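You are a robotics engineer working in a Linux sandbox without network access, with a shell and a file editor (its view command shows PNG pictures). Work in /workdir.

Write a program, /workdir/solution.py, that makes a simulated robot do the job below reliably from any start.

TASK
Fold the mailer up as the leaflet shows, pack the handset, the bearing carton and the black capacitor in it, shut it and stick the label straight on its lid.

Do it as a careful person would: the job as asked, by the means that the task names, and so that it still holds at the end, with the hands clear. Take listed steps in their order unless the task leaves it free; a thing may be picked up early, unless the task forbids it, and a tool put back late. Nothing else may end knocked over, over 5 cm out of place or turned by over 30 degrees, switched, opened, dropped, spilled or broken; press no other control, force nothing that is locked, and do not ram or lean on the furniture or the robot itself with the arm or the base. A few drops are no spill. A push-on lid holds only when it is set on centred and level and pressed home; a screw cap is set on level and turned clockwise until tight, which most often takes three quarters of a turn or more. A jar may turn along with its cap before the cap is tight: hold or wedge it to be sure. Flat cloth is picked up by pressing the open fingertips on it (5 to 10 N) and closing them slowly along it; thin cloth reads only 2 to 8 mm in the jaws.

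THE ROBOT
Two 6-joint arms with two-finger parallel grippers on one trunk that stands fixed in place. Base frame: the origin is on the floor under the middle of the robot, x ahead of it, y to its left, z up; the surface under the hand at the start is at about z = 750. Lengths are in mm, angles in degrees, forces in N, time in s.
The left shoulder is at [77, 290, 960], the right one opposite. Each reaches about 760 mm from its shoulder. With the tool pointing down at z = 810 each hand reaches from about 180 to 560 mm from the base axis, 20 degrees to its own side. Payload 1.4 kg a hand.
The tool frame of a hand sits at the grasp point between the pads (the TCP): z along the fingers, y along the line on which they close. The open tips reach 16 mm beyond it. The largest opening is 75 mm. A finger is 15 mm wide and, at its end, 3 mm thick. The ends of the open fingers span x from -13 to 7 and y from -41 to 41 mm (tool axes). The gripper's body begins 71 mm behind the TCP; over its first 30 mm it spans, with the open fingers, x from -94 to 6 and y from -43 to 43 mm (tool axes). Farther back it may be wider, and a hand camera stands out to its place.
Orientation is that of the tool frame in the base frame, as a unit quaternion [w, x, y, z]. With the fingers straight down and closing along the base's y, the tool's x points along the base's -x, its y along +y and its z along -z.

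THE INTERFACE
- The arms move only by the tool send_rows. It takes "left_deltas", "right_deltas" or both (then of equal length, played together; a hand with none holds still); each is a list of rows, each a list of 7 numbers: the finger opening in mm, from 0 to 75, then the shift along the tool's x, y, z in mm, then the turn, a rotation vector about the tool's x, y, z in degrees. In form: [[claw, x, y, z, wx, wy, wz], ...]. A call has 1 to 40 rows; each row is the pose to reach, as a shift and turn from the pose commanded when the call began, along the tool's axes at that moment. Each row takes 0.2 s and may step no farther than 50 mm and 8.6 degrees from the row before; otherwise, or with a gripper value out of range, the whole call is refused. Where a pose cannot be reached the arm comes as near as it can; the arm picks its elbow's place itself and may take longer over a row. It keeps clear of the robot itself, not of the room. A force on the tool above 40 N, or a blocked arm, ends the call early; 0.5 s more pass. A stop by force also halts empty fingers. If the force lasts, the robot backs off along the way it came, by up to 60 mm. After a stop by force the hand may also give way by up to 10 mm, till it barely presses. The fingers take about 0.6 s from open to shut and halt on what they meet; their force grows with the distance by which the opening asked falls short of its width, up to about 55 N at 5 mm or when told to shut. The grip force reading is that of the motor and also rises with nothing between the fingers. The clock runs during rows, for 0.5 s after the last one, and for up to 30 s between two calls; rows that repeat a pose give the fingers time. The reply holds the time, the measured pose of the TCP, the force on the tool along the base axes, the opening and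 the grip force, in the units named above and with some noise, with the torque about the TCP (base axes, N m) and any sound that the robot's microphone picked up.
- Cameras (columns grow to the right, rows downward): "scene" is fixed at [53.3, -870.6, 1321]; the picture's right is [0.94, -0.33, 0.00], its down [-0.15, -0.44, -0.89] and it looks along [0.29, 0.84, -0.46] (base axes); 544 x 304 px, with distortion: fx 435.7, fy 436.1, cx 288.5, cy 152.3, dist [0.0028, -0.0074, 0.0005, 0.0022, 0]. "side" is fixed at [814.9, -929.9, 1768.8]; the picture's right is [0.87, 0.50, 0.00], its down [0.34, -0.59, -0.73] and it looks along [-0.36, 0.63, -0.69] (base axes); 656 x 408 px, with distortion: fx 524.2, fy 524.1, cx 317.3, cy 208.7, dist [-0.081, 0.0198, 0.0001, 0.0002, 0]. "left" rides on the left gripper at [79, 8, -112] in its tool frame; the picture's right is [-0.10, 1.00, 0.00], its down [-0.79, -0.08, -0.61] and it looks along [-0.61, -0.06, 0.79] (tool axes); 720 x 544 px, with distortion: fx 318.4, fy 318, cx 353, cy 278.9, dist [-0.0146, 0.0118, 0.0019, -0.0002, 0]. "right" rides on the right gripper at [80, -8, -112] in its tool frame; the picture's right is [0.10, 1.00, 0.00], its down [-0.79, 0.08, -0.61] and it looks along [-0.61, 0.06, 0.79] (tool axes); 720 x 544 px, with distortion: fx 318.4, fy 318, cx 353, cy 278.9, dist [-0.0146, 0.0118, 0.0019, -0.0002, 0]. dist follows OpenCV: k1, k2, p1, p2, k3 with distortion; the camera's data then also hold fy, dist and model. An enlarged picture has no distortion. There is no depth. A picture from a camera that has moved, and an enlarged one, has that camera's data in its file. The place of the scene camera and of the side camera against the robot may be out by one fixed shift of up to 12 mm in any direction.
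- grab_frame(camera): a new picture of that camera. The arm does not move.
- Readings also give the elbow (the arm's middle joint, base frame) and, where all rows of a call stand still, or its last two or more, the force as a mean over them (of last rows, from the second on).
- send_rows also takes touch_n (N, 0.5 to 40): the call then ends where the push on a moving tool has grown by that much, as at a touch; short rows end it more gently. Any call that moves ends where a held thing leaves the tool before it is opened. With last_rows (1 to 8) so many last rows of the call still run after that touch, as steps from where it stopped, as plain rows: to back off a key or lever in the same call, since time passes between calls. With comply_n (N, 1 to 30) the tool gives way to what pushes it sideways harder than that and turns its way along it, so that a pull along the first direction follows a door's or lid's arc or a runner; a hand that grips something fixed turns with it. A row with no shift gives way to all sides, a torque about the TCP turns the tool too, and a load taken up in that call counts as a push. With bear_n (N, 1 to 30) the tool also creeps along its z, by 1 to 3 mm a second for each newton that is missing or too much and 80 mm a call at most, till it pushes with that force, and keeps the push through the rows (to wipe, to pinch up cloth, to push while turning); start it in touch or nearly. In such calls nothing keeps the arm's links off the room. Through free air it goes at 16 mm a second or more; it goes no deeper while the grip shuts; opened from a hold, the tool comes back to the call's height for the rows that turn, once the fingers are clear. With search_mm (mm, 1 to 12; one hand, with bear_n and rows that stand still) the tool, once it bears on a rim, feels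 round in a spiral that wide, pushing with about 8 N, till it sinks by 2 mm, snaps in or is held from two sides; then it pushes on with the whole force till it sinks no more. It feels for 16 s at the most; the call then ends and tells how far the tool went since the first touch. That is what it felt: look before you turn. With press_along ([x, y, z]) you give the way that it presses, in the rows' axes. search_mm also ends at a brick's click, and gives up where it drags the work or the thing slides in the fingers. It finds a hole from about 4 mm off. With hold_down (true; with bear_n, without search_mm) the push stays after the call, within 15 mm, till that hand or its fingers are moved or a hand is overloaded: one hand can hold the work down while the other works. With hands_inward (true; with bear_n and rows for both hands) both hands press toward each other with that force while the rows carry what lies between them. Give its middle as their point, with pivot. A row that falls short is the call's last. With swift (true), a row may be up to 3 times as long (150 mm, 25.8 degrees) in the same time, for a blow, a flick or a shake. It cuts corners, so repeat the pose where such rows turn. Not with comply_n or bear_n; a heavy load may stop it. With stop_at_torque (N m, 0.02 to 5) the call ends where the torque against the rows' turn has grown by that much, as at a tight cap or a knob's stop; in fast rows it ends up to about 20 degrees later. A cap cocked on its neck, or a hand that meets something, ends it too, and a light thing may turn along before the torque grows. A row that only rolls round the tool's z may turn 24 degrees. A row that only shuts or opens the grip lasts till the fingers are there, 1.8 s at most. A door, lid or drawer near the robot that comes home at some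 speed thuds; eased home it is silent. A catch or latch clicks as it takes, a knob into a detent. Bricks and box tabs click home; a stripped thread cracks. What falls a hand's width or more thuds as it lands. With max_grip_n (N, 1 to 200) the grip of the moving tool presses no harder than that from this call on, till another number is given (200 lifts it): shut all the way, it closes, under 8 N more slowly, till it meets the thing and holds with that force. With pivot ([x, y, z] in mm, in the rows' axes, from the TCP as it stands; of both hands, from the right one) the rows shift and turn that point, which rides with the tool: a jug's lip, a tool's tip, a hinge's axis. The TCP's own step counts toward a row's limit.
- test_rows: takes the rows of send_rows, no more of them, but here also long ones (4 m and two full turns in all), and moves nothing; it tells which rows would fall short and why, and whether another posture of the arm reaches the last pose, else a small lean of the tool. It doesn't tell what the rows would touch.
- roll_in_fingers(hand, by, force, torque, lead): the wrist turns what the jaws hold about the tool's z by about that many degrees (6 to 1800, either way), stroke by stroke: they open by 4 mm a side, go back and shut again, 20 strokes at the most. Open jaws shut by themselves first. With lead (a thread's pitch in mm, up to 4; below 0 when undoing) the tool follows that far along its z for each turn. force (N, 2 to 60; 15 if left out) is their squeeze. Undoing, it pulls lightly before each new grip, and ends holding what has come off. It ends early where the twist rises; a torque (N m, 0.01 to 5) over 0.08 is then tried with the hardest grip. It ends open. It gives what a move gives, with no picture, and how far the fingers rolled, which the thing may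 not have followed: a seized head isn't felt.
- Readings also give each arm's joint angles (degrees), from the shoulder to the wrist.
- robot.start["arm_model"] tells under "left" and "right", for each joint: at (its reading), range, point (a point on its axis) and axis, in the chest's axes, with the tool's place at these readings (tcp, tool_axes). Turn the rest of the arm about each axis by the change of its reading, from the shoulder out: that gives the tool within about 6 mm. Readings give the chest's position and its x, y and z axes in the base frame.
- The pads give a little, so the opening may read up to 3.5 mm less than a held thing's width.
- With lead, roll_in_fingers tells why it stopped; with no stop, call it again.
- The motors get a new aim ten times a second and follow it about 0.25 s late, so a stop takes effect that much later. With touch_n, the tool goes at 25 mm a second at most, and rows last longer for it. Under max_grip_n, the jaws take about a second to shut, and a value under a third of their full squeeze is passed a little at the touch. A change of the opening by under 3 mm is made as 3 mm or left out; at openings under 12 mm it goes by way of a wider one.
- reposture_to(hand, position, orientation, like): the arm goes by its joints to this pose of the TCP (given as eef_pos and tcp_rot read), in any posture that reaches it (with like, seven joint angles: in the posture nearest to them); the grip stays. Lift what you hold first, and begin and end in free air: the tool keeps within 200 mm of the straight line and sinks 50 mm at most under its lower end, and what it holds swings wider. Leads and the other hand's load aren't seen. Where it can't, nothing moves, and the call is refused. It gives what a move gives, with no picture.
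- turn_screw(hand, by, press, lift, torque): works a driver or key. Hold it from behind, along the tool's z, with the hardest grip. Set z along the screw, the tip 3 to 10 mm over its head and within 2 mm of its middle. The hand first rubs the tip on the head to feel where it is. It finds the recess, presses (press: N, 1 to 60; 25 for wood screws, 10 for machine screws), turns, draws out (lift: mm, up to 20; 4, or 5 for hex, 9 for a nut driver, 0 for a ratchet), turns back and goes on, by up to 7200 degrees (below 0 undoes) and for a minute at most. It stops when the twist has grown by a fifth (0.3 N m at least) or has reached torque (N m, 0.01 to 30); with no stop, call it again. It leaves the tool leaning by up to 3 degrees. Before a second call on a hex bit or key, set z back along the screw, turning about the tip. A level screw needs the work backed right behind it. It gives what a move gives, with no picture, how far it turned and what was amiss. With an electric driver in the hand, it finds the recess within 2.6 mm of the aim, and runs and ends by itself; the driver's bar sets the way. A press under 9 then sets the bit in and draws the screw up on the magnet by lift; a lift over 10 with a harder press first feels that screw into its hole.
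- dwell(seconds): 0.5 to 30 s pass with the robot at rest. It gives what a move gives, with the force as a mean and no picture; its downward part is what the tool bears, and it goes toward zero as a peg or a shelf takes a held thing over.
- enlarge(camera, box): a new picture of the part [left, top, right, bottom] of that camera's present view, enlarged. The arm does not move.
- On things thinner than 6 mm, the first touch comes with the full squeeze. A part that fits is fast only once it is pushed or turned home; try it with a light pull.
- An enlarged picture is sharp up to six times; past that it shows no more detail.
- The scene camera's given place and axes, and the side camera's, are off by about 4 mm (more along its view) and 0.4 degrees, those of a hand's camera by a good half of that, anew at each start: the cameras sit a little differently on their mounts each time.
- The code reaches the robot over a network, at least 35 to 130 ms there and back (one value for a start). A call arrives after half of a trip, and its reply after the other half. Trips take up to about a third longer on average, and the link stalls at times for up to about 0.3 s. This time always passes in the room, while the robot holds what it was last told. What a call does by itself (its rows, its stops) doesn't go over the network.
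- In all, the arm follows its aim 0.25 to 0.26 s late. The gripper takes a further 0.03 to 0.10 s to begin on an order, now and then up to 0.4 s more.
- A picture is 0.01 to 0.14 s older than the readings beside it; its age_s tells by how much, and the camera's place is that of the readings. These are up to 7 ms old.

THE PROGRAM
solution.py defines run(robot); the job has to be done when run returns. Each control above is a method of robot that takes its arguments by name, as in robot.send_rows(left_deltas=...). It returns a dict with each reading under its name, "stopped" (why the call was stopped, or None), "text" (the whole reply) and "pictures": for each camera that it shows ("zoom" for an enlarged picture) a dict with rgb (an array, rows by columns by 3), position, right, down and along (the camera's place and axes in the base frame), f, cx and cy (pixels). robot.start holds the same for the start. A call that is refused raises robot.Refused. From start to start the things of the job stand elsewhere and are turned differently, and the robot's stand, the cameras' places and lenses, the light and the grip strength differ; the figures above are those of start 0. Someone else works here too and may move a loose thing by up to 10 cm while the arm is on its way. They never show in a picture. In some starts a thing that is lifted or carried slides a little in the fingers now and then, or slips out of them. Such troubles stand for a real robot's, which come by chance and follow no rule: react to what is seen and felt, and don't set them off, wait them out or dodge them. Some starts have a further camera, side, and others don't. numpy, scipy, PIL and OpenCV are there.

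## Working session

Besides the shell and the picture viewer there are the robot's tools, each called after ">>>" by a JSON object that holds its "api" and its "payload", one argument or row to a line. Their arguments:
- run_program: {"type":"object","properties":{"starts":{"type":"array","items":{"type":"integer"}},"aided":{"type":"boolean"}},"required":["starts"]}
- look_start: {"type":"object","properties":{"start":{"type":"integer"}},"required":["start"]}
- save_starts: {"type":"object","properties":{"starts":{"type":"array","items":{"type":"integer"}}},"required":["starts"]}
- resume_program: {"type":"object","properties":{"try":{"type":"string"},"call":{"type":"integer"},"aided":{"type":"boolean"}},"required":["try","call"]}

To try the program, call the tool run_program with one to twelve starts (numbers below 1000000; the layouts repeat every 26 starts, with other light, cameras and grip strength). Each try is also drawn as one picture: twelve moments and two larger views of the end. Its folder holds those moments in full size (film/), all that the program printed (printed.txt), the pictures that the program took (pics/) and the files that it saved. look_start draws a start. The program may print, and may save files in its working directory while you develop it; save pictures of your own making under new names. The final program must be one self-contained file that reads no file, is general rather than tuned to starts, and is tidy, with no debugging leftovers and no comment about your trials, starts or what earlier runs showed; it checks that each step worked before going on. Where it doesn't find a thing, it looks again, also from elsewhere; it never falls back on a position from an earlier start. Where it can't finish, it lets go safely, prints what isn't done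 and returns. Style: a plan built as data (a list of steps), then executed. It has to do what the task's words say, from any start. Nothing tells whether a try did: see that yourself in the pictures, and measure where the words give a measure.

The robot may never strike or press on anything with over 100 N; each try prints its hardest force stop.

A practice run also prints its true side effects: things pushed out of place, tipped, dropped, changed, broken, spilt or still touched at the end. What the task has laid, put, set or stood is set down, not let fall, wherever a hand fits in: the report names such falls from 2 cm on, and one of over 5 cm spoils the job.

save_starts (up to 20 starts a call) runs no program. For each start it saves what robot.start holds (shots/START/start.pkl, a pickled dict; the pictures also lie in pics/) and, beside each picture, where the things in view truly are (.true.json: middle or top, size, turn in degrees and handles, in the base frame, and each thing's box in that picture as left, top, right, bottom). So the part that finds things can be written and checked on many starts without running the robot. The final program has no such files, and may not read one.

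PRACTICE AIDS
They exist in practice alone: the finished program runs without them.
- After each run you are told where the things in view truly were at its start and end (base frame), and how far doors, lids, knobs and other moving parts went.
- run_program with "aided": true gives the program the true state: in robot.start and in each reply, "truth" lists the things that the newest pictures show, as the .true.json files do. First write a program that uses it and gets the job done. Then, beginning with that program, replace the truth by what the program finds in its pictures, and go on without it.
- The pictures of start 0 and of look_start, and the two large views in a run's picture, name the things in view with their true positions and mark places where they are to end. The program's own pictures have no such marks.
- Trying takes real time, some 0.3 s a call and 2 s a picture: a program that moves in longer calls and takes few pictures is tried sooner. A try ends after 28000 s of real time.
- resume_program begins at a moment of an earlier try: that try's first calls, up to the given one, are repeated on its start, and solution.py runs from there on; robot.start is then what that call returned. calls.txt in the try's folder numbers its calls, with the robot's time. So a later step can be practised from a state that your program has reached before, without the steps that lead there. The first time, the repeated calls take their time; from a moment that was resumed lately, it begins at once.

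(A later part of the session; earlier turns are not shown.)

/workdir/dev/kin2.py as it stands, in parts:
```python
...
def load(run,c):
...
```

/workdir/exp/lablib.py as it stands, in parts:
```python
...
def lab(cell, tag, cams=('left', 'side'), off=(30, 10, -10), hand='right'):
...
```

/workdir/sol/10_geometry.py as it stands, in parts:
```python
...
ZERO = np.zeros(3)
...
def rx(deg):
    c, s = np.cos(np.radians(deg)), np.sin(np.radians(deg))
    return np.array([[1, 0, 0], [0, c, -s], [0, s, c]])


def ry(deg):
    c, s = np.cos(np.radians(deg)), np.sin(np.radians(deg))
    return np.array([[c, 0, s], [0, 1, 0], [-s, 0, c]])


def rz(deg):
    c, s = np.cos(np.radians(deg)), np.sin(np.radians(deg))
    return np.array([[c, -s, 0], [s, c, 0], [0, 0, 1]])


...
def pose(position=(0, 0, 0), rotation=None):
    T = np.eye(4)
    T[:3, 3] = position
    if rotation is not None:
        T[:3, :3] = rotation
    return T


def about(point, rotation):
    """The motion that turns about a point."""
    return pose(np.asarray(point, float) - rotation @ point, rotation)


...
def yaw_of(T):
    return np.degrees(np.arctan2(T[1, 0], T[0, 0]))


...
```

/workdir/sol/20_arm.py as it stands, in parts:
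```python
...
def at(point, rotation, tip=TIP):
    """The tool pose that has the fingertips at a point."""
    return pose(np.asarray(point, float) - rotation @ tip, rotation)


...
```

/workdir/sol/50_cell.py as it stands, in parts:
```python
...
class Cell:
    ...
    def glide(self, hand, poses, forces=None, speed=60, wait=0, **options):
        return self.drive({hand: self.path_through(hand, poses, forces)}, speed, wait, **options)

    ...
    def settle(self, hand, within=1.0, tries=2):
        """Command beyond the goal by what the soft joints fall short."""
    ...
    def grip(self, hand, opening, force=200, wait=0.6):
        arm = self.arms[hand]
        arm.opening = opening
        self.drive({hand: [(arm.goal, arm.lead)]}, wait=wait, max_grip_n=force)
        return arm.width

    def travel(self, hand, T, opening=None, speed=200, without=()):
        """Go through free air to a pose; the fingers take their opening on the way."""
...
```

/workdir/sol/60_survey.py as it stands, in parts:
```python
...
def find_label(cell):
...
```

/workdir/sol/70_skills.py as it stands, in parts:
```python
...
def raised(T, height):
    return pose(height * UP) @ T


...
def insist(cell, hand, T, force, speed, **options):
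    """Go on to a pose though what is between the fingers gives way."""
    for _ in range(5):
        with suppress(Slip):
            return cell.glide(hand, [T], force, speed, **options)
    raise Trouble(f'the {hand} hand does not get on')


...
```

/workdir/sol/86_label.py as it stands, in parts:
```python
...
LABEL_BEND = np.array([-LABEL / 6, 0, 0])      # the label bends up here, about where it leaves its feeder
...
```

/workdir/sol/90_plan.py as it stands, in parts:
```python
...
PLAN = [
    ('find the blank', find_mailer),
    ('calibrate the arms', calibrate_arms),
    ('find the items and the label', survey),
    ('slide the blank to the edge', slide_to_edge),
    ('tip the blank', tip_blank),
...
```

```bash
cd /workdir && ls runs/063_start4 runs/063_start4/film | head -40; tail -45 runs/063_start4/calls.txt | cut -c1-250; python3 - <<'E'
import pickle,numpy as np
np.set_printoptions(precision=1,suppress=True)
for n,r in pickle.load(open('runs/063_start4/log.pkl','rb')):
    print(n,r['clock'],r['right_eef_pos'],r['right_ft_force'],r['right_gripper_width'],r['right_grip_force'],r['stopped'],[ (t['name'],t['centre'],t['yaw'],t['tilt']) for t in r.get('truth') or [] if 'label' in t['name']])
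E
```

```text
runs/063_start4:
calls.txt
ck39.pkl
film
film.png
log.pkl
pics
printed.txt
solution.py
v0898.pkl
v0901.pkl
v0918.pkl
v0919.pkl
v0920.pkl
v0927.pkl
v0928.pkl
v0929.pkl
v0930.pkl
v0931.pkl

runs/063_start4/film:
00_868s.png
01_868s.png
02_868s.png
03_868s.png
04_868s.png
05_868s.png
06_898s.png
07_898s.png
08_898s.png
09_898s.png
10_898s.png
11_898s.png
887 862.7 s test_rows
888 864.3 s send_rows
889 864.4 s grab_frame
890 864.6 s grab_frame
891 864.7 s enlarge
892 864.9 s enlarge
893 865.5 s test_rows
894 867.7 s send_rows
895 867.8 s grab_frame
896 868.1 s test_rows
897 869.3 s send_rows
898 869.4 s grab_frame
899 869.7 s test_rows
900 871.1 s send_rows
901 871.2 s grab_frame
902 871.8 s test_rows
903 873.8 s send_rows
904 873.9 s test_rows
905 875.0 s send_rows
906 875.2 s test_rows
907 878.4 s send_rows
908 878.5 s test_rows
909 879.4 s send_rows
910 879.5 s test_rows
911 881.5 s send_rows
912 881.6 s test_rows
913 884.7 s send_rows
914 884.8 s test_rows
915 887.5 s send_rows
916 887.6 s test_rows
917 889.0 s send_rows
918 889.2 s grab_frame
919 889.3 s enlarge
920 889.5 s enlarge
921 889.8 s test_rows
922 895.0 s send_rows
923 895.1 s test_rows
924 896.0 s send_rows
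925 896.1 s test_rows
926 897.0 s send_rows
927 897.1 s grab_frame
928 897.3 s enlarge
929 897.5 s enlarge
930 897.6 s grab_frame
931 897.8 s grab_frame
897 869.3 [405.4, -297.4, 925.9] [-0.9, 0.1, -1.0] 0.0 43.1 None [('label', [477.0, -310.0, 837.0], -90.0, 0), ('label feeder', [510.0, -310.0, 799.0], -90.0, 0)]
900 871.1 [334.4, -226.0, 929.3] [1.1, 0.5, -0.1] 0.0 43.2 None [('label', [477.0, -310.0, 837.0], -90.0, 0), ('label feeder', [510.0, -310.0, 799.0], -90.0, 0)]
903 873.8 [334.3, -226.0, 929.2] [1.4, -0.1, -0.3] 0.0 43.1 None [('label', [477.0, -310.0, 837.0], -90.0, 0), ('label feeder', [510.0, -310.0, 799.0], -90.0, 0)]
905 875.0 [334.3, -226.1, 929.2] [1.5, 0.2, -0.7] 0.0 43.8 None [('label', [477.0, -310.0, 837.0], -90.0, 0), ('label feeder', [510.0, -310.0, 799.0], -90.0, 0)]
907 878.4 [402.7, -356.6, 839.3] [-1.0, -1.2, 1.6] 30.0 0.1 None [('label', [477.0, -310.0, 837.0], -90.0, 0), ('label feeder', [510.0, -310.0, 799.0], -90.0, 0)]
909 879.4 [401.1, -356.6, 837.7] [-0.2, -0.1, -0.3] 30.0 0.1 None [('label', [477.0, -310.0, 837.0], -90.0, 0), ('label feeder', [510.0, -310.0, 799.0], -90.0, 0)]
911 881.5 [434.4, -358.2, 855.9] [-0.2, 0.2, -1.3] 30.0 0.0 None [('label', [477.0, -310.0, 841.0], -90.0, 0), ('label feeder', [510.0, -310.0, 799.0], -90.0, 0)]
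913 884.7 [434.8, -357.4, 855.9] [-0.7, -1.5, 0.5] 0.0 44.7 None [('label', [477.0, -310.0, 848.0], -90.0, 0), ('label feeder', [510.0, -310.0, 799.0], -90.0, 0)]
915 887.5 [427.2, -357.7, 861.5] [5.4, 1.3, -13.2] 0.2 44.8 None [('label', [468.0, -310.0, 850.0], -92.0, 0), ('label feeder', [501.0, -311.0, 799.0], -92.0, 0)]
917 889.0 [398.2, -356.9, 882.2] [5.8, -0.1, -16.9] 0.2 45.4 None [('label', [439.0, -312.0, 863.0], -95.0, 10), ('label feeder', [463.0, -314.0, 809.0], -95.0, 10)]
922 895.0 [407.7, 10.1, 912.3] [-3.3, -3.2, 0.4] 0.0 44.6 None [('label', [450.0, 5.0, 864.0], -129.0, 54), ('label feeder', [460.0, -213.0, 799.0], -149.0, 0)]
924 896.0 [407.3, 11.1, 912.8] [-0.1, -0.6, -0.6] 0.0 44.4 None [('label', [449.0, 6.0, 864.0], -129.0, 53), ('label feeder', [460.0, -213.0, 799.0], -149.0, 0)]
926 897.0 [408.3, 12.1, 914.4] [-0.3, -0.6, -1.6] 0.0 44.9 None [('label', [449.0, 9.0, 865.0], -128.0, 54), ('label feeder', [460.0, -213.0, 799.0], -149.0, 0)]
```

```bash
cd /workdir && for r in 053 054 055 056 061 062; do echo "=== $r"; python3 - $r <<'E'
import pickle,numpy as np,glob,sys
np.set_printoptions(precision=1,suppress=True)
for n,r in pickle.load(open(glob.glob('runs/%s_*/log.pkl'%sys.argv[1])[0],'rb')):
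    t={t['name']:t for t in r.get('truth') or []}
    if r['right_gripper_width']<10 and n>900 and 'label' in t: print(n,r['clock'],r['right_eef_pos'],np.round(r['right_tcp_rot'],2).tolist(),r['right_ft_force'],r['right_gripper_width'],r['right_grip_force'],(r['stopped'] or '')[:20],t['label']['centre'],t['label']['tilt'],t['label feeder']['centre'] if 'label feeder' in t else '')
E
done 2>&1 | cut -c1-200 | awk 'NR<=75'
```

```text
=== 053
906 883.7 [432.3, -313.4, 858.3] [0.32, 0.64, 0.6, 0.35] [-8.0, -0.3, 5.7] 0.2 19.0  [477.0, -310.0, 846.0] 0 [510.0, -310.0, 799.0]
909 885.8 [433.2, -313.4, 861.1] [0.31, 0.65, 0.61, 0.34] [0.7, 0.3, -2.9] 0.2 19.3  [477.0, -310.0, 847.0] 0 [510.0, -310.0, 799.0]
912 887.6 [434.2, -313.0, 861.9] [0.3, 0.65, 0.61, 0.33] [-0.9, 0.3, -2.5] 0.2 18.6  [477.0, -310.0, 847.0] 0 [510.0, -310.0, 799.0]
915 889.3 [435.2, -312.8, 862.6] [0.3, 0.66, 0.61, 0.32] [-5.5, -0.2, 0.5] 0.2 20.0  [477.0, -310.0, 847.0] 0 [510.0, -310.0, 799.0]
918 891.0 [436.1, -312.8, 862.2] [0.29, 0.66, 0.61, 0.32] [-15.3, -1.0, 6.3] 0.5 19.4  [477.0, -310.0, 847.0] 0 [510.0, -310.0, 799.0]
921 892.7 [437.8, -312.8, 862.1] [0.28, 0.66, 0.62, 0.32] [-17.1, -2.9, 7.0] 0.5 19.5  [478.0, -310.0, 848.0] 0 [511.0, -310.0, 799.0]
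924 894.5 [440.2, -312.4, 861.9] [0.27, 0.66, 0.62, 0.31] [-18.1, -4.2, 9.2] 0.5 19.1  [478.0, -310.0, 848.0] 0 [511.0, -310.0, 799.0]
927 896.8 [441.5, -311.9, 864.5] [0.26, 0.67, 0.63, 0.29] [-1.7, -0.7, -6.0] 0.5 19.3  [478.0, -310.0, 849.0] 0 [511.0, -310.0, 799.0]
930 900.1 [428.9, -313.6, 878.9] [0.23, 0.69, 0.63, 0.25] [2.5, 0.9, -15.6] 0.5 19.1  [462.0, -311.0, 857.0] 6 [491.0, -311.0, 805.0]
933 903.1 [421.0, -310.1, 864.2] [0.29, 0.67, 0.61, 0.32] [-7.0, 0.3, -3.4] 0.5 19.4  [459.0, -308.0, 848.0] 0 [492.0, -310.0, 799.0]
936 905.5 [433.3, -307.9, 870.1] [0.36, 0.62, 0.57, 0.41] [-6.3, -0.4, -2.5] 0.5 19.8  [477.0, -307.0, 854.0] 7 [505.0, -309.0, 807.0]
=== 054
909 885.6 [433.4, -313.9, 857.8] [0.32, 0.64, 0.6, 0.35] [-2.7, -1.6, 3.1] 0.2 30.0  [477.0, -310.0, 846.0] 0 [510.0, -310.0, 799.0]
911 887.6 [434.5, -313.8, 859.8] [0.31, 0.65, 0.61, 0.34] [3.3, -0.7, -4.0] 0.2 29.9  [477.0, -310.0, 847.0] 0 [510.0, -310.0, 799.0]
914 889.7 [438.8, -313.7, 864.2] [0.26, 0.68, 0.63, 0.28] [0.9, -1.2, -1.5] 0.2 30.5  [477.0, -310.0, 849.0] 0 [510.0, -310.0, 799.0]
917 892.0 [443.9, -313.6, 867.1] [0.2, 0.7, 0.65, 0.22] [-2.4, 0.5, 2.8] 0.2 29.7  [477.0, -310.0, 851.0] 0 [510.0, -310.0, 799.0]
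920 894.0 [447.7, -313.5, 869.3] [0.16, 0.71, 0.66, 0.18] [-2.1, -0.6, -0.1] 0.2 30.1  [477.0, -310.0, 852.0] 0 [510.0, -310.0, 799.0]
923 895.9 [451.5, -313.4, 870.8] [0.12, 0.72, 0.67, 0.14] [-1.3, -0.6, 0.3] 0.2 30.4  [477.0, -310.0, 853.0] 0 [510.0, -310.0, 799.0]
926 897.9 [455.6, -313.5, 871.7] [0.08, 0.73, 0.68, 0.09] [-2.4, -0.4, 0.6] 0.2 29.6  [477.0, -310.0, 853.0] 0 [510.0, -310.0, 799.0]
929 899.8 [459.6, -313.5, 872.2] [0.04, 0.73, 0.68, 0.05] [-2.7, -0.6, 0.5] 0.2 30.0  [477.0, -310.0, 854.0] 0 [510.0, -310.0, 799.0]
932 902.8 [431.0, -317.4, 878.5] [0.18, 0.71, 0.66, 0.17] [5.3, 0.7, -8.6] 0.2 30.2  [463.0, -312.0, 852.0] 0 [496.0, -312.0, 799.0]
935 905.0 [445.6, -314.1, 949.4] [0.31, 0.65, 0.61, 0.33] [0.4, -0.4, 2.0] 0.0 16.9 stopped in row 6 (ri [450.0, -313.0, 837.0] 0 [483.0, -312.0, 799.0]
937 906.4 [444.8, -313.9, 949.3] [0.31, 0.65, 0.6, 0.34] [1.4, 0.4, 0.1] 0.0 16.2  [450.0, -313.0, 837.0] 0 [483.0, -312.0, 799.0]
940 908.7 [441.8, -313.8, 944.1] [0.39, 0.6, 0.56, 0.42] [0.7, 0.6, 1.3] 0.0 16.5  [450.0, -313.0, 837.0] 0 [483.0, -312.0, 799.0]
943 910.6 [438.1, -314.4, 939.8] [0.44, 0.56, 0.52, 0.48] [0.7, 0.3, 0.9] 0.0 16.4  [450.0, -313.0, 837.0] 0 [483.0, -312.0, 799.0]
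=== 055
905 883.8 [432.1, -313.8, 858.1] [0.32, 0.64, 0.6, 0.35] [-7.3, -0.9, 7.7] 0.5 9.2  [477.0, -310.0, 846.0] 0 [510.0, -310.0, 799.0]
907 887.1 [454.9, -313.7, 872.5] [0.08, 0.73, 0.68, 0.1] [-0.8, -0.3, -0.1] 0.5 9.0  [477.0, -310.0, 853.0] 0 [510.0, -310.0, 799.0]
909 888.3 [455.9, -313.1, 872.3] [0.08, 0.73, 0.68, 0.09] [-3.4, 0.6, 1.2] 0.5 9.1  [477.0, -310.0, 853.0] 0 [510.0, -310.0, 799.0]
912 889.6 [456.8, -312.9, 872.4] [0.07, 0.73, 0.68, 0.08] [-4.4, -0.6, 1.4] 0.5 9.4  [477.0, -310.0, 853.0] 0 [510.0, -310.0, 799.0]
915 890.9 [457.6, -312.9, 872.5] [0.06, 0.73, 0.68, 0.08] [-4.6, -0.5, 1.9] 0.5 9.4  [477.0, -310.0, 853.0] 0 [510.0, -310.0, 799.0]
918 892.2 [458.9, -312.6, 872.2] [0.05, 0.73, 0.68, 0.07] [-5.3, -0.6, 0.5] 0.5 9.5  [477.0, -310.0, 853.0] 0 [510.0, -310.0, 799.0]
921 894.3 [463.2, -313.4, 872.2] [-0.01, 0.73, 0.68, 0.0] [-4.4, -0.5, -0.2] 0.5 8.3  [477.0, -310.0, 854.0] 0 [510.0, -310.0, 799.0]
924 896.0 [467.7, -313.0, 871.7] [-0.07, 0.73, 0.68, -0.06] [-3.1, 0.2, 0.7] 0.5 9.3  [477.0, -310.0, 853.0] 0 [510.0, -310.0, 799.0]
927 898.4 [474.4, -313.4, 869.1] [-0.11, 0.72, 0.68, -0.1] [-17.7, 1.9, 8.4] 0.2 57.4  [477.0, -310.0, 853.0] 0 [510.0, -310.0, 799.0]
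930 900.4 [497.2, -317.8, 869.9] [-0.08, 0.71, 0.7, -0.09] [-24.5, 1.6, 3.5] 0.0 57.1  [502.0, -315.0, 853.0] 0 [535.0, -313.0, 799.0]
933 902.5 [530.3, -320.8, 870.9] [-0.04, 0.71, 0.7, -0.06] [-18.9, 0.7, 0.7] 0.0 56.8  [539.0, -317.0, 854.0] 0 [572.0, -315.0, 799.0]
936 904.6 [558.2, -322.8, 869.4] [-0.01, 0.71, 0.71, -0.02] [-20.8, 0.2, 12.3] 0.0 57.1  [570.0, -319.0, 854.0] 0 [603.0, -316.0, 799.0]
=== 056
909 884.8 [431.2, -313.7, 859.4] [0.32, 0.64, 0.6, 0.35] [-8.5, -1.8, 6.8] 0.0 57.0  [478.0, -310.0, 846.0] 0 [511.0, -310.0, 799.0]
911 888.1 [454.4, -313.3, 874.9] [0.08, 0.72, 0.68, 0.1] [-4.2, -0.4, 2.9] 0.0 57.5  [478.0, -310.0, 853.0] 0 [511.0, -310.0, 799.0]
913 889.9 [462.9, -313.5, 876.3] [0.0, 0.73, 0.68, 0.02] [-2.3, -0.2, 0.2] 0.0 56.4  [478.0, -310.0, 854.0] 0 [511.0, -310.0, 799.0]
916 891.4 [462.4, -313.6, 878.1] [0.01, 0.73, 0.68, 0.01] [-1.9, 0.2, -2.6] 0.0 56.8  [478.0, -310.0, 854.0] 0 [511.0, -310.0, 799.0]
919 892.7 [463.5, -314.0, 879.0] [0.0, 0.73, 0.68, 0.0] [-2.6, 0.2, -1.9] 0.0 56.9  [478.0, -310.0, 854.0] 0 [511.0, -310.0, 799.0]
922 894.3 [465.0, -313.7, 881.1] [-0.01, 0.73, 0.68, -0.0] [-3.1, -0.1, -3.4] 0.0 57.0  [478.0, -310.0, 854.0] 0 [511.0, -310.0, 799.0]
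925 896.2 [457.6, -314.8, 880.8] [0.06, 0.73, 0.68, 0.06] [-0.3, 0.3, 3.9] 0.0 57.1  [478.0, -310.0, 853.0] 0 [511.0, -310.0, 799.0]
928 897.8 [457.9, -313.6, 880.3] [0.04, 0.72, 0.69, 0.07] [-4.8, 1.0, 4.9] 0.0 57.0  [478.0, -310.0, 853.0] 0 [511.0, -310.0, 799.0]
931 899.3 [458.2, -313.8, 880.3] [0.04, 0.69, 0.72, 0.08] [-3.0, 0.9, 3.9] 1.0 57.3  [478.0, -310.0, 854.0] 0 [511.0, -310.0, 799.0]
934 900.8 [458.9, -313.4, 880.7] [0.03, 0.64, 0.76, 0.08] [-1.9, 0.2, 5.9] 2.9 57.3  [478.0, -310.0, 854.0] 0 [511.0, -310.0, 799.0]
937 902.3 [461.6, -313.3, 881.3] [0.02, 0.65, 0.76, 0.07] [-5.2, 0.0, 4.6] 2.9 57.2  [478.0, -310.0, 854.0] 0 [511.0, -310.0, 799.0]
940 903.8 [463.7, -313.3, 881.6] [0.0, 0.65, 0.76, 0.06] [-4.9, -0.9, 3.5] 2.9 56.8  [478.0, -310.0, 854.0] 0 [511.0, -310.0, 799.0]
=== 061
914 889.2 [438.4, -276.8, 862.0] [0.29, 0.67, 0.61, 0.31] [-2.4, -0.5, 0.4] 0.2 21.8  [478.0, -309.0, 848.0] 0 [511.0, -309.0, 799.0]
917 890.7 [438.4, -276.8, 862.0] [0.29, 0.67, 0.61, 0.31] [-1.4, -1.0, 1.6] 0.2 22.1  [478.0, -309.0, 848.0] 0 [511.0, -309.0, 799.0]
919 892.1 [438.7, -277.9, 871.1] [0.29, 0.67, 0.61, 0.31] [0.6, -1.0, -1.7] 0.2 21.5  [478.0, -310.0, 853.0] 16 [511.0, -309.0, 799.0]
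922 893.6 [439.3, -278.9, 876.0] [0.28, 0.67, 0.62, 0.3] [0.0, -0.3, -2.6] 0.2 21.7  [478.0, -311.0, 855.0] 24 [511.0, -309.0, 799.0]
925 895.2 [447.6, -280.0, 890.7] [0.29, 0.67, 0.61, 0.3] [0.7, -0.8, -0.7] 0.2 21.3  [484.0, -314.0, 862.0] 27 [511.0, -309.0, 799.0]
=== 062
905 882.0 [441.4, -354.3, 857.6] [0.1, 0.57, 0.68, 0.46] [-0.1, 0.2, 0.6] 0.2 38.3  [477.0, -310.0, 848.0] 0 [510.0, -310.0, 799.0]
908 885.1 [451.6, -356.2, 902.0] [0.1, 0.57, 0.68, 0.45] [1.7, -1.8, -0.9] 0.2 38.8  [482.0, -312.0, 870.0] 41 [510.0, -310.0, 799.0]
911 886.9 [438.9, -356.8, 938.4] [0.1, 0.57, 0.68, 0.46] [0.5, 1.5, -1.3] 0.2 38.7  [463.0, -311.0, 902.0] 54 [510.0, -310.0, 799.0]
915 888.6 [439.0, -356.9, 938.5] [0.1, 0.57, 0.68, 0.46] [-0.6, 0.4, -2.2] 0.2 38.5  [463.0, -311.0, 902.0] 55 [510.0, -310.0, 799.0]
917 893.4 [385.0, 5.5, 928.0] [0.05, 0.49, 0.73, 0.47] [-1.3, -1.6, 1.3] 0.2 39.0  [400.0, 51.0, 889.0] 54 [510.0, -310.0, 799.0]
919 894.4 [388.4, 7.0, 927.0] [0.05, 0.49, 0.73, 0.47] [-1.6, -1.2, -1.1] 0.2 39.1  [402.0, 53.0, 888.0] 54 [510.0, -310.0, 799.0]
921 895.3 [388.2, 7.9, 928.0] [0.05, 0.49, 0.73, 0.47] [-2.1, -1.3, -0.4] 0.2 38.6  [403.0, 54.0, 889.0] 54 [510.0, -310.0, 799.0]
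926 898.0 [399.5, 10.7, 897.7] [0.05, 0.49, 0.73, 0.47] [-2.1, 0.1, 0.9] 0.2 39.1  [416.0, 59.0, 863.0] 47 [510.0, -310.0, 799.0]
929 899.7 [400.2, 10.0, 889.2] [0.05, 0.49, 0.73, 0.47] [0.4, 0.4, 0.4] 0.2 39.1  [419.0, 60.0, 858.0] 38 [510.0, -310.0, 799.0]
932 901.2 [393.0, 8.2, 879.7] [0.05, 0.49, 0.74, 0.47] [-0.7, -0.4, 0.6] 0.2 38.7  [415.0, 57.0, 853.0] 29 [510.0, -310.0, 799.0]
935 902.8 [388.8, 6.5, 869.5] [0.05, 0.49, 0.74, 0.47] [0.1, -0.3, 0.7] 0.2 39.1  [413.0, 55.0, 848.0] 21 [510.0, -310.0, 799.0]
938 904.3 [385.6, 6.7, 856.6] [0.05, 0.49, 0.74, 0.47] [0.7, -0.4, 1.4] 0.2 39.1  [411.0, 56.0, 841.0] 10 [510.0, -310.0, 799.0]
941 905.9 [385.0, 6.2, 848.6] [0.05, 0.49, 0.73, 0.47] [-1.3, -1.0, 2.2] 0.2 38.7  [411.0, 55.0, 837.0] 0 [510.0, -310.0, 799.0]
945 910.0 [387.0, 13.9, 849.8] [0.05, 0.49, 0.73, 0.47] [-1.6, -1.8, 1.1] 0.2 38.6  [414.0, 62.0, 838.0] 2 [510.0, -310.0, 799.0]
```

```bash
cd /workdir && cat sol/10_geometry.py | sed -n 1,200p | grep -n "^def \|^[A-Z_]* =" | cut -c1-150; grep -n "^def \|^[A-Z_, ]* =\|    def " sol/20_arm.py sol/30_mailer.py | cut -c1-190; cat mk.py; cat dev/v.py
```

```text
30:DOWN = np.diag([-1.0, 1.0, -1.0])
31:UP = np.array([0.0, 0.0, 1.0])
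32:ZERO = np.zeros(3)
33:NOTHING = np.zeros((0, 3))
36:def rx(deg):
41:def ry(deg):
46:def rz(deg):
51:def turn(vector):
55:def turn_vector(matrix):
59:def unit(v):
63:def wrap(deg, period=360):
67:def pose(position=(0, 0, 0), rotation=None):
75:def about(point, rotation):
80:def inv(T):
84:def apply(T, points):
88:def yaw_of(T):
92:def blend(A, B, t):
97:def gap(A, B):
103:def aim(heading, lean, spin):
108:def corners(xs, ys, zs):
112:def spaced(a, b, step):
116:def block_cloud(xs, ys, zs, step):
122:def thinned(points, step=6):
126:def inside(outline, points):
135:def climb(score, start, steps, halvings):
sol/20_arm.py:3:HANDS = ('left', 'right')
sol/20_arm.py:4:SIGN = {'left': 1, 'right': -1}
sol/20_arm.py:5:OTHER = {'left': 'right', 'right': 'left'}
sol/20_arm.py:6:JOINT_RANGE = np.array([[-148, 173], [-88, 118], [22, 167], [-88, 88], [2, 178], [-118, 118]], float)
sol/20_arm.py:7:STIFFNESS = np.array([80, 80, 80, 30, 15, 10.0])           # N m per radian
sol/20_arm.py:8:FRICTION = np.array([0.2, 0.75, 0.52, 0.34, 0.34, 0.32])   # degrees by which a joint trails
sol/20_arm.py:9:SAG = np.array([0, 0.04, 0.12, 0.4, 0.3, 0.2])             # degrees per N m that no reading shows
sol/20_arm.py:10:MASSES = ((1.47, (0, 0, 132)), (0.98, (125, 0, 55)), (0.47, (0, 0, -40)), (0.4, (0, 0, -20)), (0.7, (-40, 0, -100)))
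sol/20_arm.py:11:TIP = np.array([-1.0, 0.0, 14.0])
sol/20_arm.py:12:WRIST = np.array([-44, 0, -166.3])
sol/20_arm.py:13:FINGER = ((0, 12.6, 3), (40, 43, 8), (53, 53, 13), (71, 99, 21), (87, 99, 25))   # height, width, thickness
sol/20_arm.py:16:def link_frames(hand, q):
sol/20_arm.py:28:def forward(hand, q):
sol/20_arm.py:32:def inverse(hand, T):
sol/20_arm.py:37:    M = rz(-yaw) @ T[:3, :3] @ DOWN
sol/20_arm.py:51:def within_range(q):
sol/20_arm.py:55:def read_pose(reading, hand):
sol/20_arm.py:60:def at(point, rotation, tip=TIP):
sol/20_arm.py:65:def joint_margin(q):
sol/20_arm.py:69:def joint_axes(hand, frames):
sol/20_arm.py:77:def joint_torques(hand, q, force):
sol/20_arm.py:84:def sag(hand, q):
sol/20_arm.py:98:    def __init__(self, parts):
sol/20_arm.py:109:    def distances(self, points):
sol/20_arm.py:115:def hand_shape(opening, load):
sol/20_arm.py:130:def link_spheres(frames):
sol/20_arm.py:139:    def __init__(self, hand):
sol/20_arm.py:154:    def foot(self):
sol/20_arm.py:158:    def frames(self, q):
sol/20_arm.py:163:    def tool(self, q=None):
sol/20_arm.py:166:    def target(self):
sol/20_arm.py:169:    def tip(self):
sol/20_arm.py:172:    def camera(self, q=None):
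sol/20_arm.py:175:    def readings_for(self, T):
sol/20_arm.py:180:    def lead_for(self, T, force):
sol/20_arm.py:184:    def row_to(self, T, opening):
sol/20_arm.py:188:    def shape(self, opening=None):
sol/20_arm.py:191:    def carries(self, points):
sol/20_arm.py:194:    def cloud(self, q=None, opening=None):
sol/30_mailer.py:3:BOARD_Z = 762.0
sol/30_mailer.py:4:CARD = 1.6
sol/30_mailer.py:5:SIDES = {'left': 1, 'right': -1}
sol/30_mailer.py:8:def mirrored(points):
sol/30_mailer.py:12:def build_panels():
sol/30_mailer.py:39:PANELS = build_panels()
sol/30_mailer.py:40:OUTLINES = {name: np.c_[panel[3], np.zeros(len(panel[3]))] for name, panel in PANELS.items()}
sol/30_mailer.py:41:CREASES = [name for name in PANELS if name != 'floor']
sol/30_mailer.py:44:def lineage(name):
sol/30_mailer.py:50:def panel_edges(name):
sol/30_mailer.py:66:def panel_cloud(name):
sol/30_mailer.py:76:    def __init__(self, floor, angles=None):
sol/30_mailer.py:84:    def folded(self, angles):
sol/30_mailer.py:87:    def moved(self, motion):
sol/30_mailer.py:90:    def point(self, panel, x, y, z=0.0):
sol/30_mailer.py:94:    def hinge(self, name):
sol/30_mailer.py:98:    def yaw(self):
sol/30_mailer.py:101:    def cloud(self, without=()):
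sol/30_mailer.py:105:    def hits(self, eye, points):
sol/30_mailer.py:116:def lying(x, y, yaw):
"""mk.py [final] [stop=K] [from=RUN:K] [extra.py ...] -> solution.py"""
import sys,glob,pickle
a=sys.argv[1:]; out='\n\n'.join(open(f).read() for f in sorted(glob.glob('/workdir/sol/*.py')))
if 'final' not in a:
    o=dict(x.split('=') for x in a if '=' in x); R=None
    if 'from' in o:
        r,k=o['from'].split(':'); R=(r,int(k)); f=glob.glob('/workdir/runs/%s_*/ck%02d.pkl'%R)[0]
        print('resume try',f.split('/')[-2],'call',pickle.load(open(f,'rb'))['n'])
    out+=open('/workdir/dev/harness.py').read()+'\nRESUME=%r\nSTOP=%s\n'%(R,o.get('stop'))
    for x in a:
        if x.endswith('.py'): out+=open(x).read()
compile(out,'s','exec'); open('/workdir/solution.py','w').write(out)
# v.py run cols width [o] n n n-m ...   (o: overlay belief)
exec(open('/workdir/dev/lib.py').read())
r=sys.argv[1]; a=sys.argv[4:]; N=view_numbers(r); sel=[]
for x in a:
    if x=='o': continue
    if x.startswith('-'): sel+=N[int(x):]
    elif '-' in x: lo,hi=map(int,x.split('-')); sel+=[n for n in N if lo<=n<=hi]
    else: sel.append(int(x))
ims=[]
for n in sel:
    v,c=load_view(r,n); ims.append(label_im(overlay(v,c.mailer) if 'o' in a else v.raw[:,:,::-1].copy(),'%d %s'%(n,v.name)))
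sheet(ims,int(sys.argv[2]),int(sys.argv[3])); print(sel)
```

```bash
cd /workdir && ls runs/061_start4/*.png runs/062_start4/*.png | head -40; python3 - <<'E'
import cv2,glob,numpy as np
fs=sorted(glob.glob('runs/061_start4/z*.png'))[:5]+sorted(glob.glob('runs/062_start4/z*.png'))[:1]
ims=[cv2.resize(cv2.imread(f),(520,390),interpolation=cv2.INTER_CUBIC) for f in fs]
cv2.imwrite('dev/m.png',np.vstack([np.hstack(ims[:3]),np.hstack(ims[3:6])]))
E
```

```text
runs/061_start4/film.png
runs/061_start4/z0912_around.png
runs/061_start4/z0915_shut.png
runs/061_start4/z0920_p40_0_10.png
runs/061_start4/z0923_p40_4_20.png
runs/061_start4/z0926_p40_10_32.png
runs/061_start4/z0927_end.png
runs/062_start4/film.png
runs/062_start4/z0906_shut.png
runs/062_start4/z0909_peeled.png
runs/062_start4/z0912_hang.png
runs/062_start4/z0913_hang.png
runs/062_start4/z0922_over.png
runs/062_start4/z0923_over.png
runs/062_start4/z0924_over.png
runs/062_start4/z0927_a50.png
runs/062_start4/z0930_a40.png
runs/062_start4/z0933_a30.png
runs/062_start4/z0936_a20.png
runs/062_start4/z0939_a10.png
runs/062_start4/z0942_a2.png
runs/062_start4/z0946_side8.png
runs/062_start4/z0947_side8.png
```

View /workdir/dev/m.png

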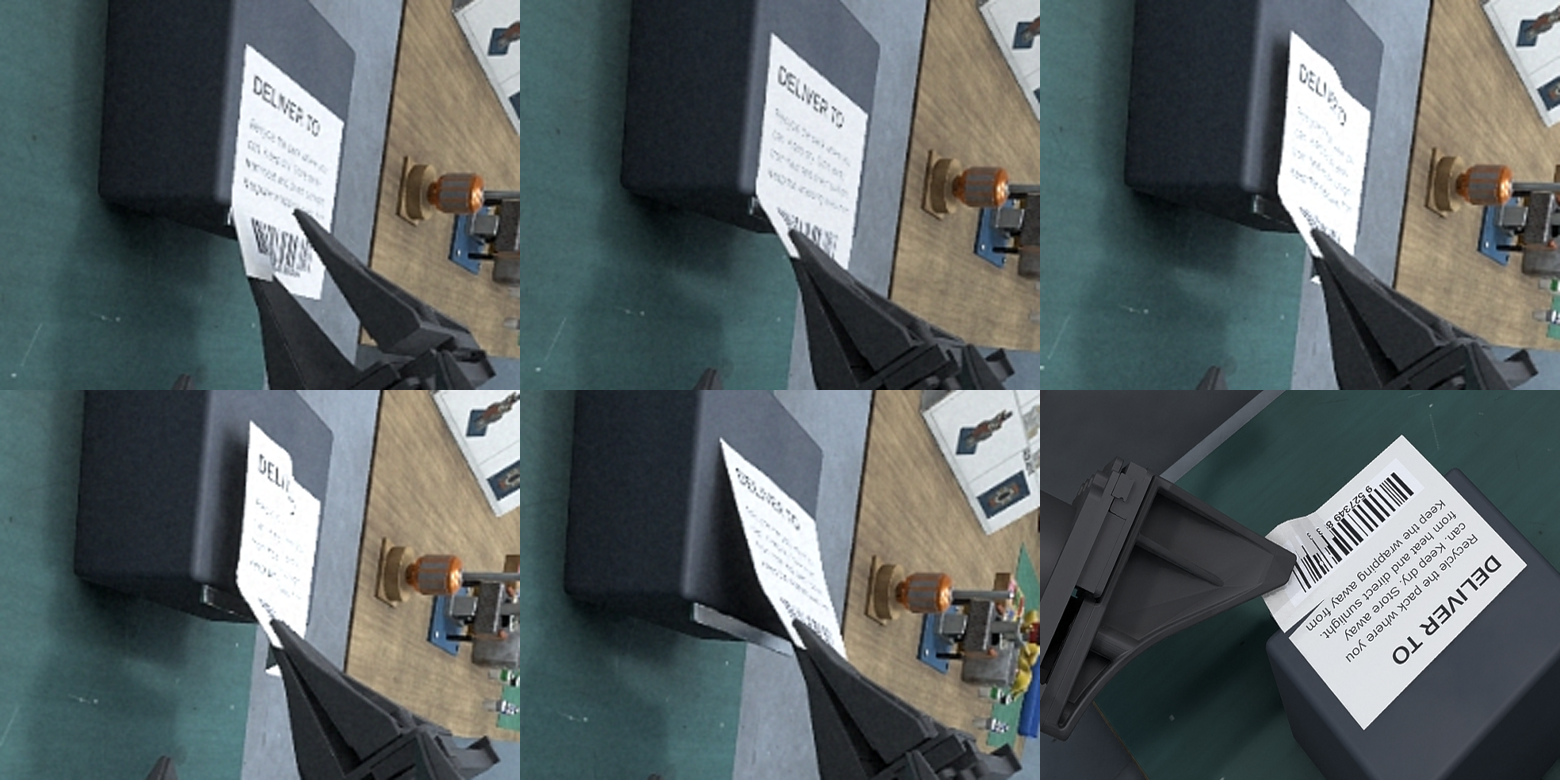

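```bash
cd /workdir && cat > exp/e25.py <<'E'
def G(cell, pitch=40, flip=-1, heading=30, x=-35, y=-35, roll=0, twist=0):
    return cell.label @ about(LABEL_BEND, ry(pitch)) @ about((0, -16.7, 0), rx(-roll)) @ at((x, y, 0), rz(heading + twist) @ [[0, 0, 1], [flip, 0, 0], [0, flip, 0]])
def freed(cell):
    t = {t['name']: t for t in cell.robot.truth}
    return t['label']['tilt'] - t['label feeder']['tilt'] > 3
def take(cell):
    cell.arms['left'].adrift = True
    find_label(cell); print(cell.label[:3, 3], yaw_of(cell.label))
    A = G(cell)
    cell.travel('right', pose((-30, 0, -12)) @ A, 30)
    cell.settle('right', 2, 1)
    cell.glide('right', [pose((0, 0, -10)) @ A, A], speed=40)
    lab(cell, 'around', ('side',), off=(15, 10, -10))
    cell.grip('right', 0, 25, 1.0)
    lab(cell, 'shut', ('side',), off=(15, 10, -10))
    for tag, T in [('up10', raised(A, 10)), ('roll12', raised(G(cell, roll=12), 8)), ('roll25', raised(G(cell, roll=25), 8)), ('roll40', raised(G(cell, roll=40), 8)),
                   ('roll-15', raised(G(cell, roll=-15), 8)), ('p25', raised(G(cell, 25), 10)), ('p60', raised(G(cell, 60), 10))]:
        insist(cell, 'right', T, ZERO, 25, wait=0.2)
        lab(cell, tag, ('side',), off=(15, 10, -10))
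        if freed(cell): break
PLAN[37:] = [('x', None), ('take', take)]
E
python3 mk.py from=049:38 exp/lablib.py exp/e25.py
```

```text
resume try 049_start4 call 895
```

>>> {"api": "resume_program", "payload": {
  "try": "049_start4",
  "call": 895,
  "aided": true
}}

```text
start 4: the program ran to its end; ended at 896 s after 34 calls; force stops 0; side effects: post label is still touched; picture: runs/064_start4/film.png
truly, at the start (base frame, mm): mailer middle [437.0, 10.0, 763.0], turned -90.0 degrees; handset middle [420.0, 396.0, 770.0], turned -44.0 degrees; mailer inside top [441.0, 10.0, 764.0], turned -90.0 degrees; bearing carton middle [320.0, 214.0, 770.0], turned 106.0 degrees; black capacitor middle [486.0, 304.0, 771.0], turned -36.0 degrees; label middle [477.0, -310.0, 837.0], turned -90.0 degrees; mailer right front ear middle [352.0, -98.0, 763.0], turned to -0.0 degrees (shut 90.0, open 0.0); mailer front wall middle [350.0, 10.0, 763.0], turned to 0.0 degrees (shut 90.0, open 0.0); mailer left front ear middle [352.0, 118.0, 763.0], turned to -0.0 degrees (shut 90.0, open 0.0); mailer left inner wall middle [437.0, 193.0, 763.0], turned to -0.0 degrees (shut 90.0, open 0.0); mailer left wall top middle [437.0, 160.0, 763.0], turned to -0.0 degrees (shut 90.0, open 0.0); mailer left outer wall middle [437.0, 127.0, 763.0], turned to 0.0 degrees (shut 90.0, open 0.0); mailer right outer wall middle [437.0, -107.0, 763.0], turned to 0.0 degrees (shut 90.0, open 0.0); mailer right wall top middle [437.0, -140.0, 763.0], turned to -0.0 degrees (shut 90.0, open 0.0); mailer right inner wall middle [437.0, -173.0, 763.0], turned to -0.0 degrees (shut 90.0, open 0.0); mailer left back ear middle [522.0, 118.0, 763.0], turned to 0.0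 degrees (shut 90.0, open 0.0)
truly, at the end (base frame, mm): label middle [475.0, -308.0, 848.0], turned -93.0 degrees; label feeder middle [509.0, -310.0, 799.0], turned -91.0 degrees; mailer left wall top middle [392.0, 158.0, 825.0], turned to 81.9 degrees (shut 90.0, open 0.0); mailer left lid wing middle [393.0, 150.0, 799.0], turned to 93.7 degrees (shut 90.0, open 0.0); mailer left outer wall middle [391.0, 160.0, 794.0], turned to 89.6 degrees (shut 90.0, open 0.0); mailer left inner wall middle [393.0, 155.0, 795.0], turned to 97.3 degrees (shut 90.0, open 0.0); mailer lid middle [410.0, 76.0, 823.0], turned to 91.3 degrees (shut 90.0, open 0.0); mailer front wall middle [356.0, 63.0, 794.0], turned to 89.4 degrees (shut 90.0, open 0.0); mailer tuck flap middle [363.0, 65.0, 793.0], turned to 98.9 degrees (shut 90.0, open 0.0); mailer back wall middle [465.0, 88.0, 794.0], turned to 91.2 degrees (shut 90.0, open 0.0); mailer right wall top middle [429.0, -6.0, 825.0], turned to 87.7 degrees (shut 90.0, open 0.0); mailer right inner wall middle [429.0, -3.0, 795.0], turned to 91.6 degrees (shut 90.0, open 0.0); mailer right outer wall middle [430.0, -8.0, 794.0], turned to 89.6 degrees (shut 90.0, open 0.0); packing board middle [519.0, 10.0, 756.0], turned -90.0 degrees; new armature middle [569.0, -710.0, 828.0], turned -90.0 degrees; wooden armature block middle [569.0, -710.0, 762.0], turned -90.0 degrees
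truly, parts that move: mailer right front ear turns from 90 (shut) to 0 (open) degrees: -0 at the start, -0 to -0 on the way, -0 at the end; mailer front wall turns from 90 (shut) to 0 (open) degrees: 0 at the start, 0 to 89.4 on the way, 89.4 at the end; mailer left front ear turns from 90 (shut) to 0 (open) degrees: -0 at the start, -0 to -0 on the way, -0 at the end; mailer left inner wall turns from 90 (shut) to 0 (open) degrees: -0 at the start, -0 to 97.3 on the way, 97.3 at the end; mailer left wall top turns from 90 (shut) to 0 (open) degrees: -0 at the start, -0 to 81.9 on the way, 81.9 at the end; mailer left outer wall turns from 90 (shut) to 0 (open) degrees: 0 at the start, 0 to 89.6 on the way, 89.6 at the end; mailer right outer wall turns from 90 (shut) to 0 (open) degrees: 0 at the start, 0 to 89.6 on the way, 89.6 at the end; mailer right wall top turns from 90 (shut) to 0 (open) degrees: -0 at the start, -0 to 87.7 on the way, 87.7 at the end
== 38 take (call 895)
[ 470.8 -314.2  837. ] -0.37500000000000006
  around   label [ 470.7 -312.1  840. ] y-90 t0 [836.0, 844.0]| feeder [ 503.7 -312.1  799. ] y-90 t0 [762.0, 837.0]| tip [ 441.7 -349.7  848.5] miss [-2.   0.7  0.2] [ 0.1 -1.3 -1.4] 30.0
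  shut     label [ 470.7 -312.1  848. ] y-90 t0 [836.0, 859.0]| feeder [ 503.7 -312.1  799. ] y-90 t0 [762.0, 837.0]| tip [ 442.2 -349.7  849.4] miss [-2.5  0.7 -0.7] [ 1.1  0.2 -0.4] 0.2
  up10     label [ 469.7 -312.1  848. ] y-91 t0 [836.0, 860.0]| feeder [ 502.7 -312.1  799. ] y-91 t0 [762.0, 837.0]| tip [ 440.5 -350.8  850.7] miss [-0.8  1.8  8. ] [ 6.3  1.5 -4.1] 0.2
  roll12   label [ 469.7 -312.1  851. ] y-90 t0 [836.0, 865.0]| feeder [ 502.7 -312.1  799. ] y-91 t0 [762.0, 837.0]| tip [ 440.5 -347.6  853.8] miss [ 1.7 -1.1  5.8] [ 1.3  2.3 -4.4] 0.2
  roll25   label [ 469.7 -312.1  852. ] y-90 t0 [836.0, 868.0]| feeder [ 502.7 -312.1  799. ] y-91 t0 [762.0, 837.0]| tip [ 441.4 -347.3  855.1] miss [ 3.3 -0.1  7.5] [ 1.4  1.2 -1.1] 0.2
  roll40   label [ 467.7 -314.1  854. ] y-88 t1 [836.0, 872.0]| feeder [ 502.7 -312.1  799. ] y-91 t0 [762.0, 837.0]| tip [ 441.  -349.2  856.9] miss [6.3 4.4 8.8] [1.2 1.  1.8] 0.2
  roll-15  label [ 475.7 -314.1  852. ] y-102 t2 [837.0, 866.0]| feeder [ 502.7 -312.1  799. ] y-91 t0 [762.0, 837.0]| tip [ 436.  -347.4  852.2] miss [ 0.7 -0.9  0.9] [0.6 0.  1.4] 0.2
  p25      label [ 468.7 -310.1  848. ] y-93 t7 [837.0, 858.0]| feeder [ 502.7 -312.1  799. ] y-91 t0 [762.0, 837.0]| tip [ 435.7 -348.1  851.6] miss [ 1.5 -0.9  3.1] [-0.4  0.2  1. ] 0.2
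   [929 t896 real 61 cpu 1] M [403.9  73.9 762.4] yaw 13.0 front 89/89 back 91/91 lid 92/91 tuck 90/99 LW 94/94 RW 92/92
```

```bash
cd /workdir && cat > dev/zz.py <<'E'
import cv2,glob,numpy as np,sys
fs=sorted(glob.glob('/workdir/runs/%s_*/z*.png'%sys.argv[1])); cols=int(sys.argv[2]); w=int(sys.argv[3])
if len(sys.argv)>4: fs=[fs[int(i)] for i in sys.argv[4:]]
ims=[cv2.putText(cv2.resize(cv2.imread(f),(w,w*3//4),interpolation=cv2.INTER_AREA),f.split('/')[-1][1:-4],(4,16),0,0.55,(0,255,255),1) for f in fs]
while len(ims)%cols: ims.append(ims[0]*0)
cv2.imwrite('/workdir/dev/m.png',np.vstack([np.hstack(ims[i:i+cols]) for i in range(0,len(ims),cols)]))
E
python3 dev/zz.py 064 4 450
```

```text
(no output)
```

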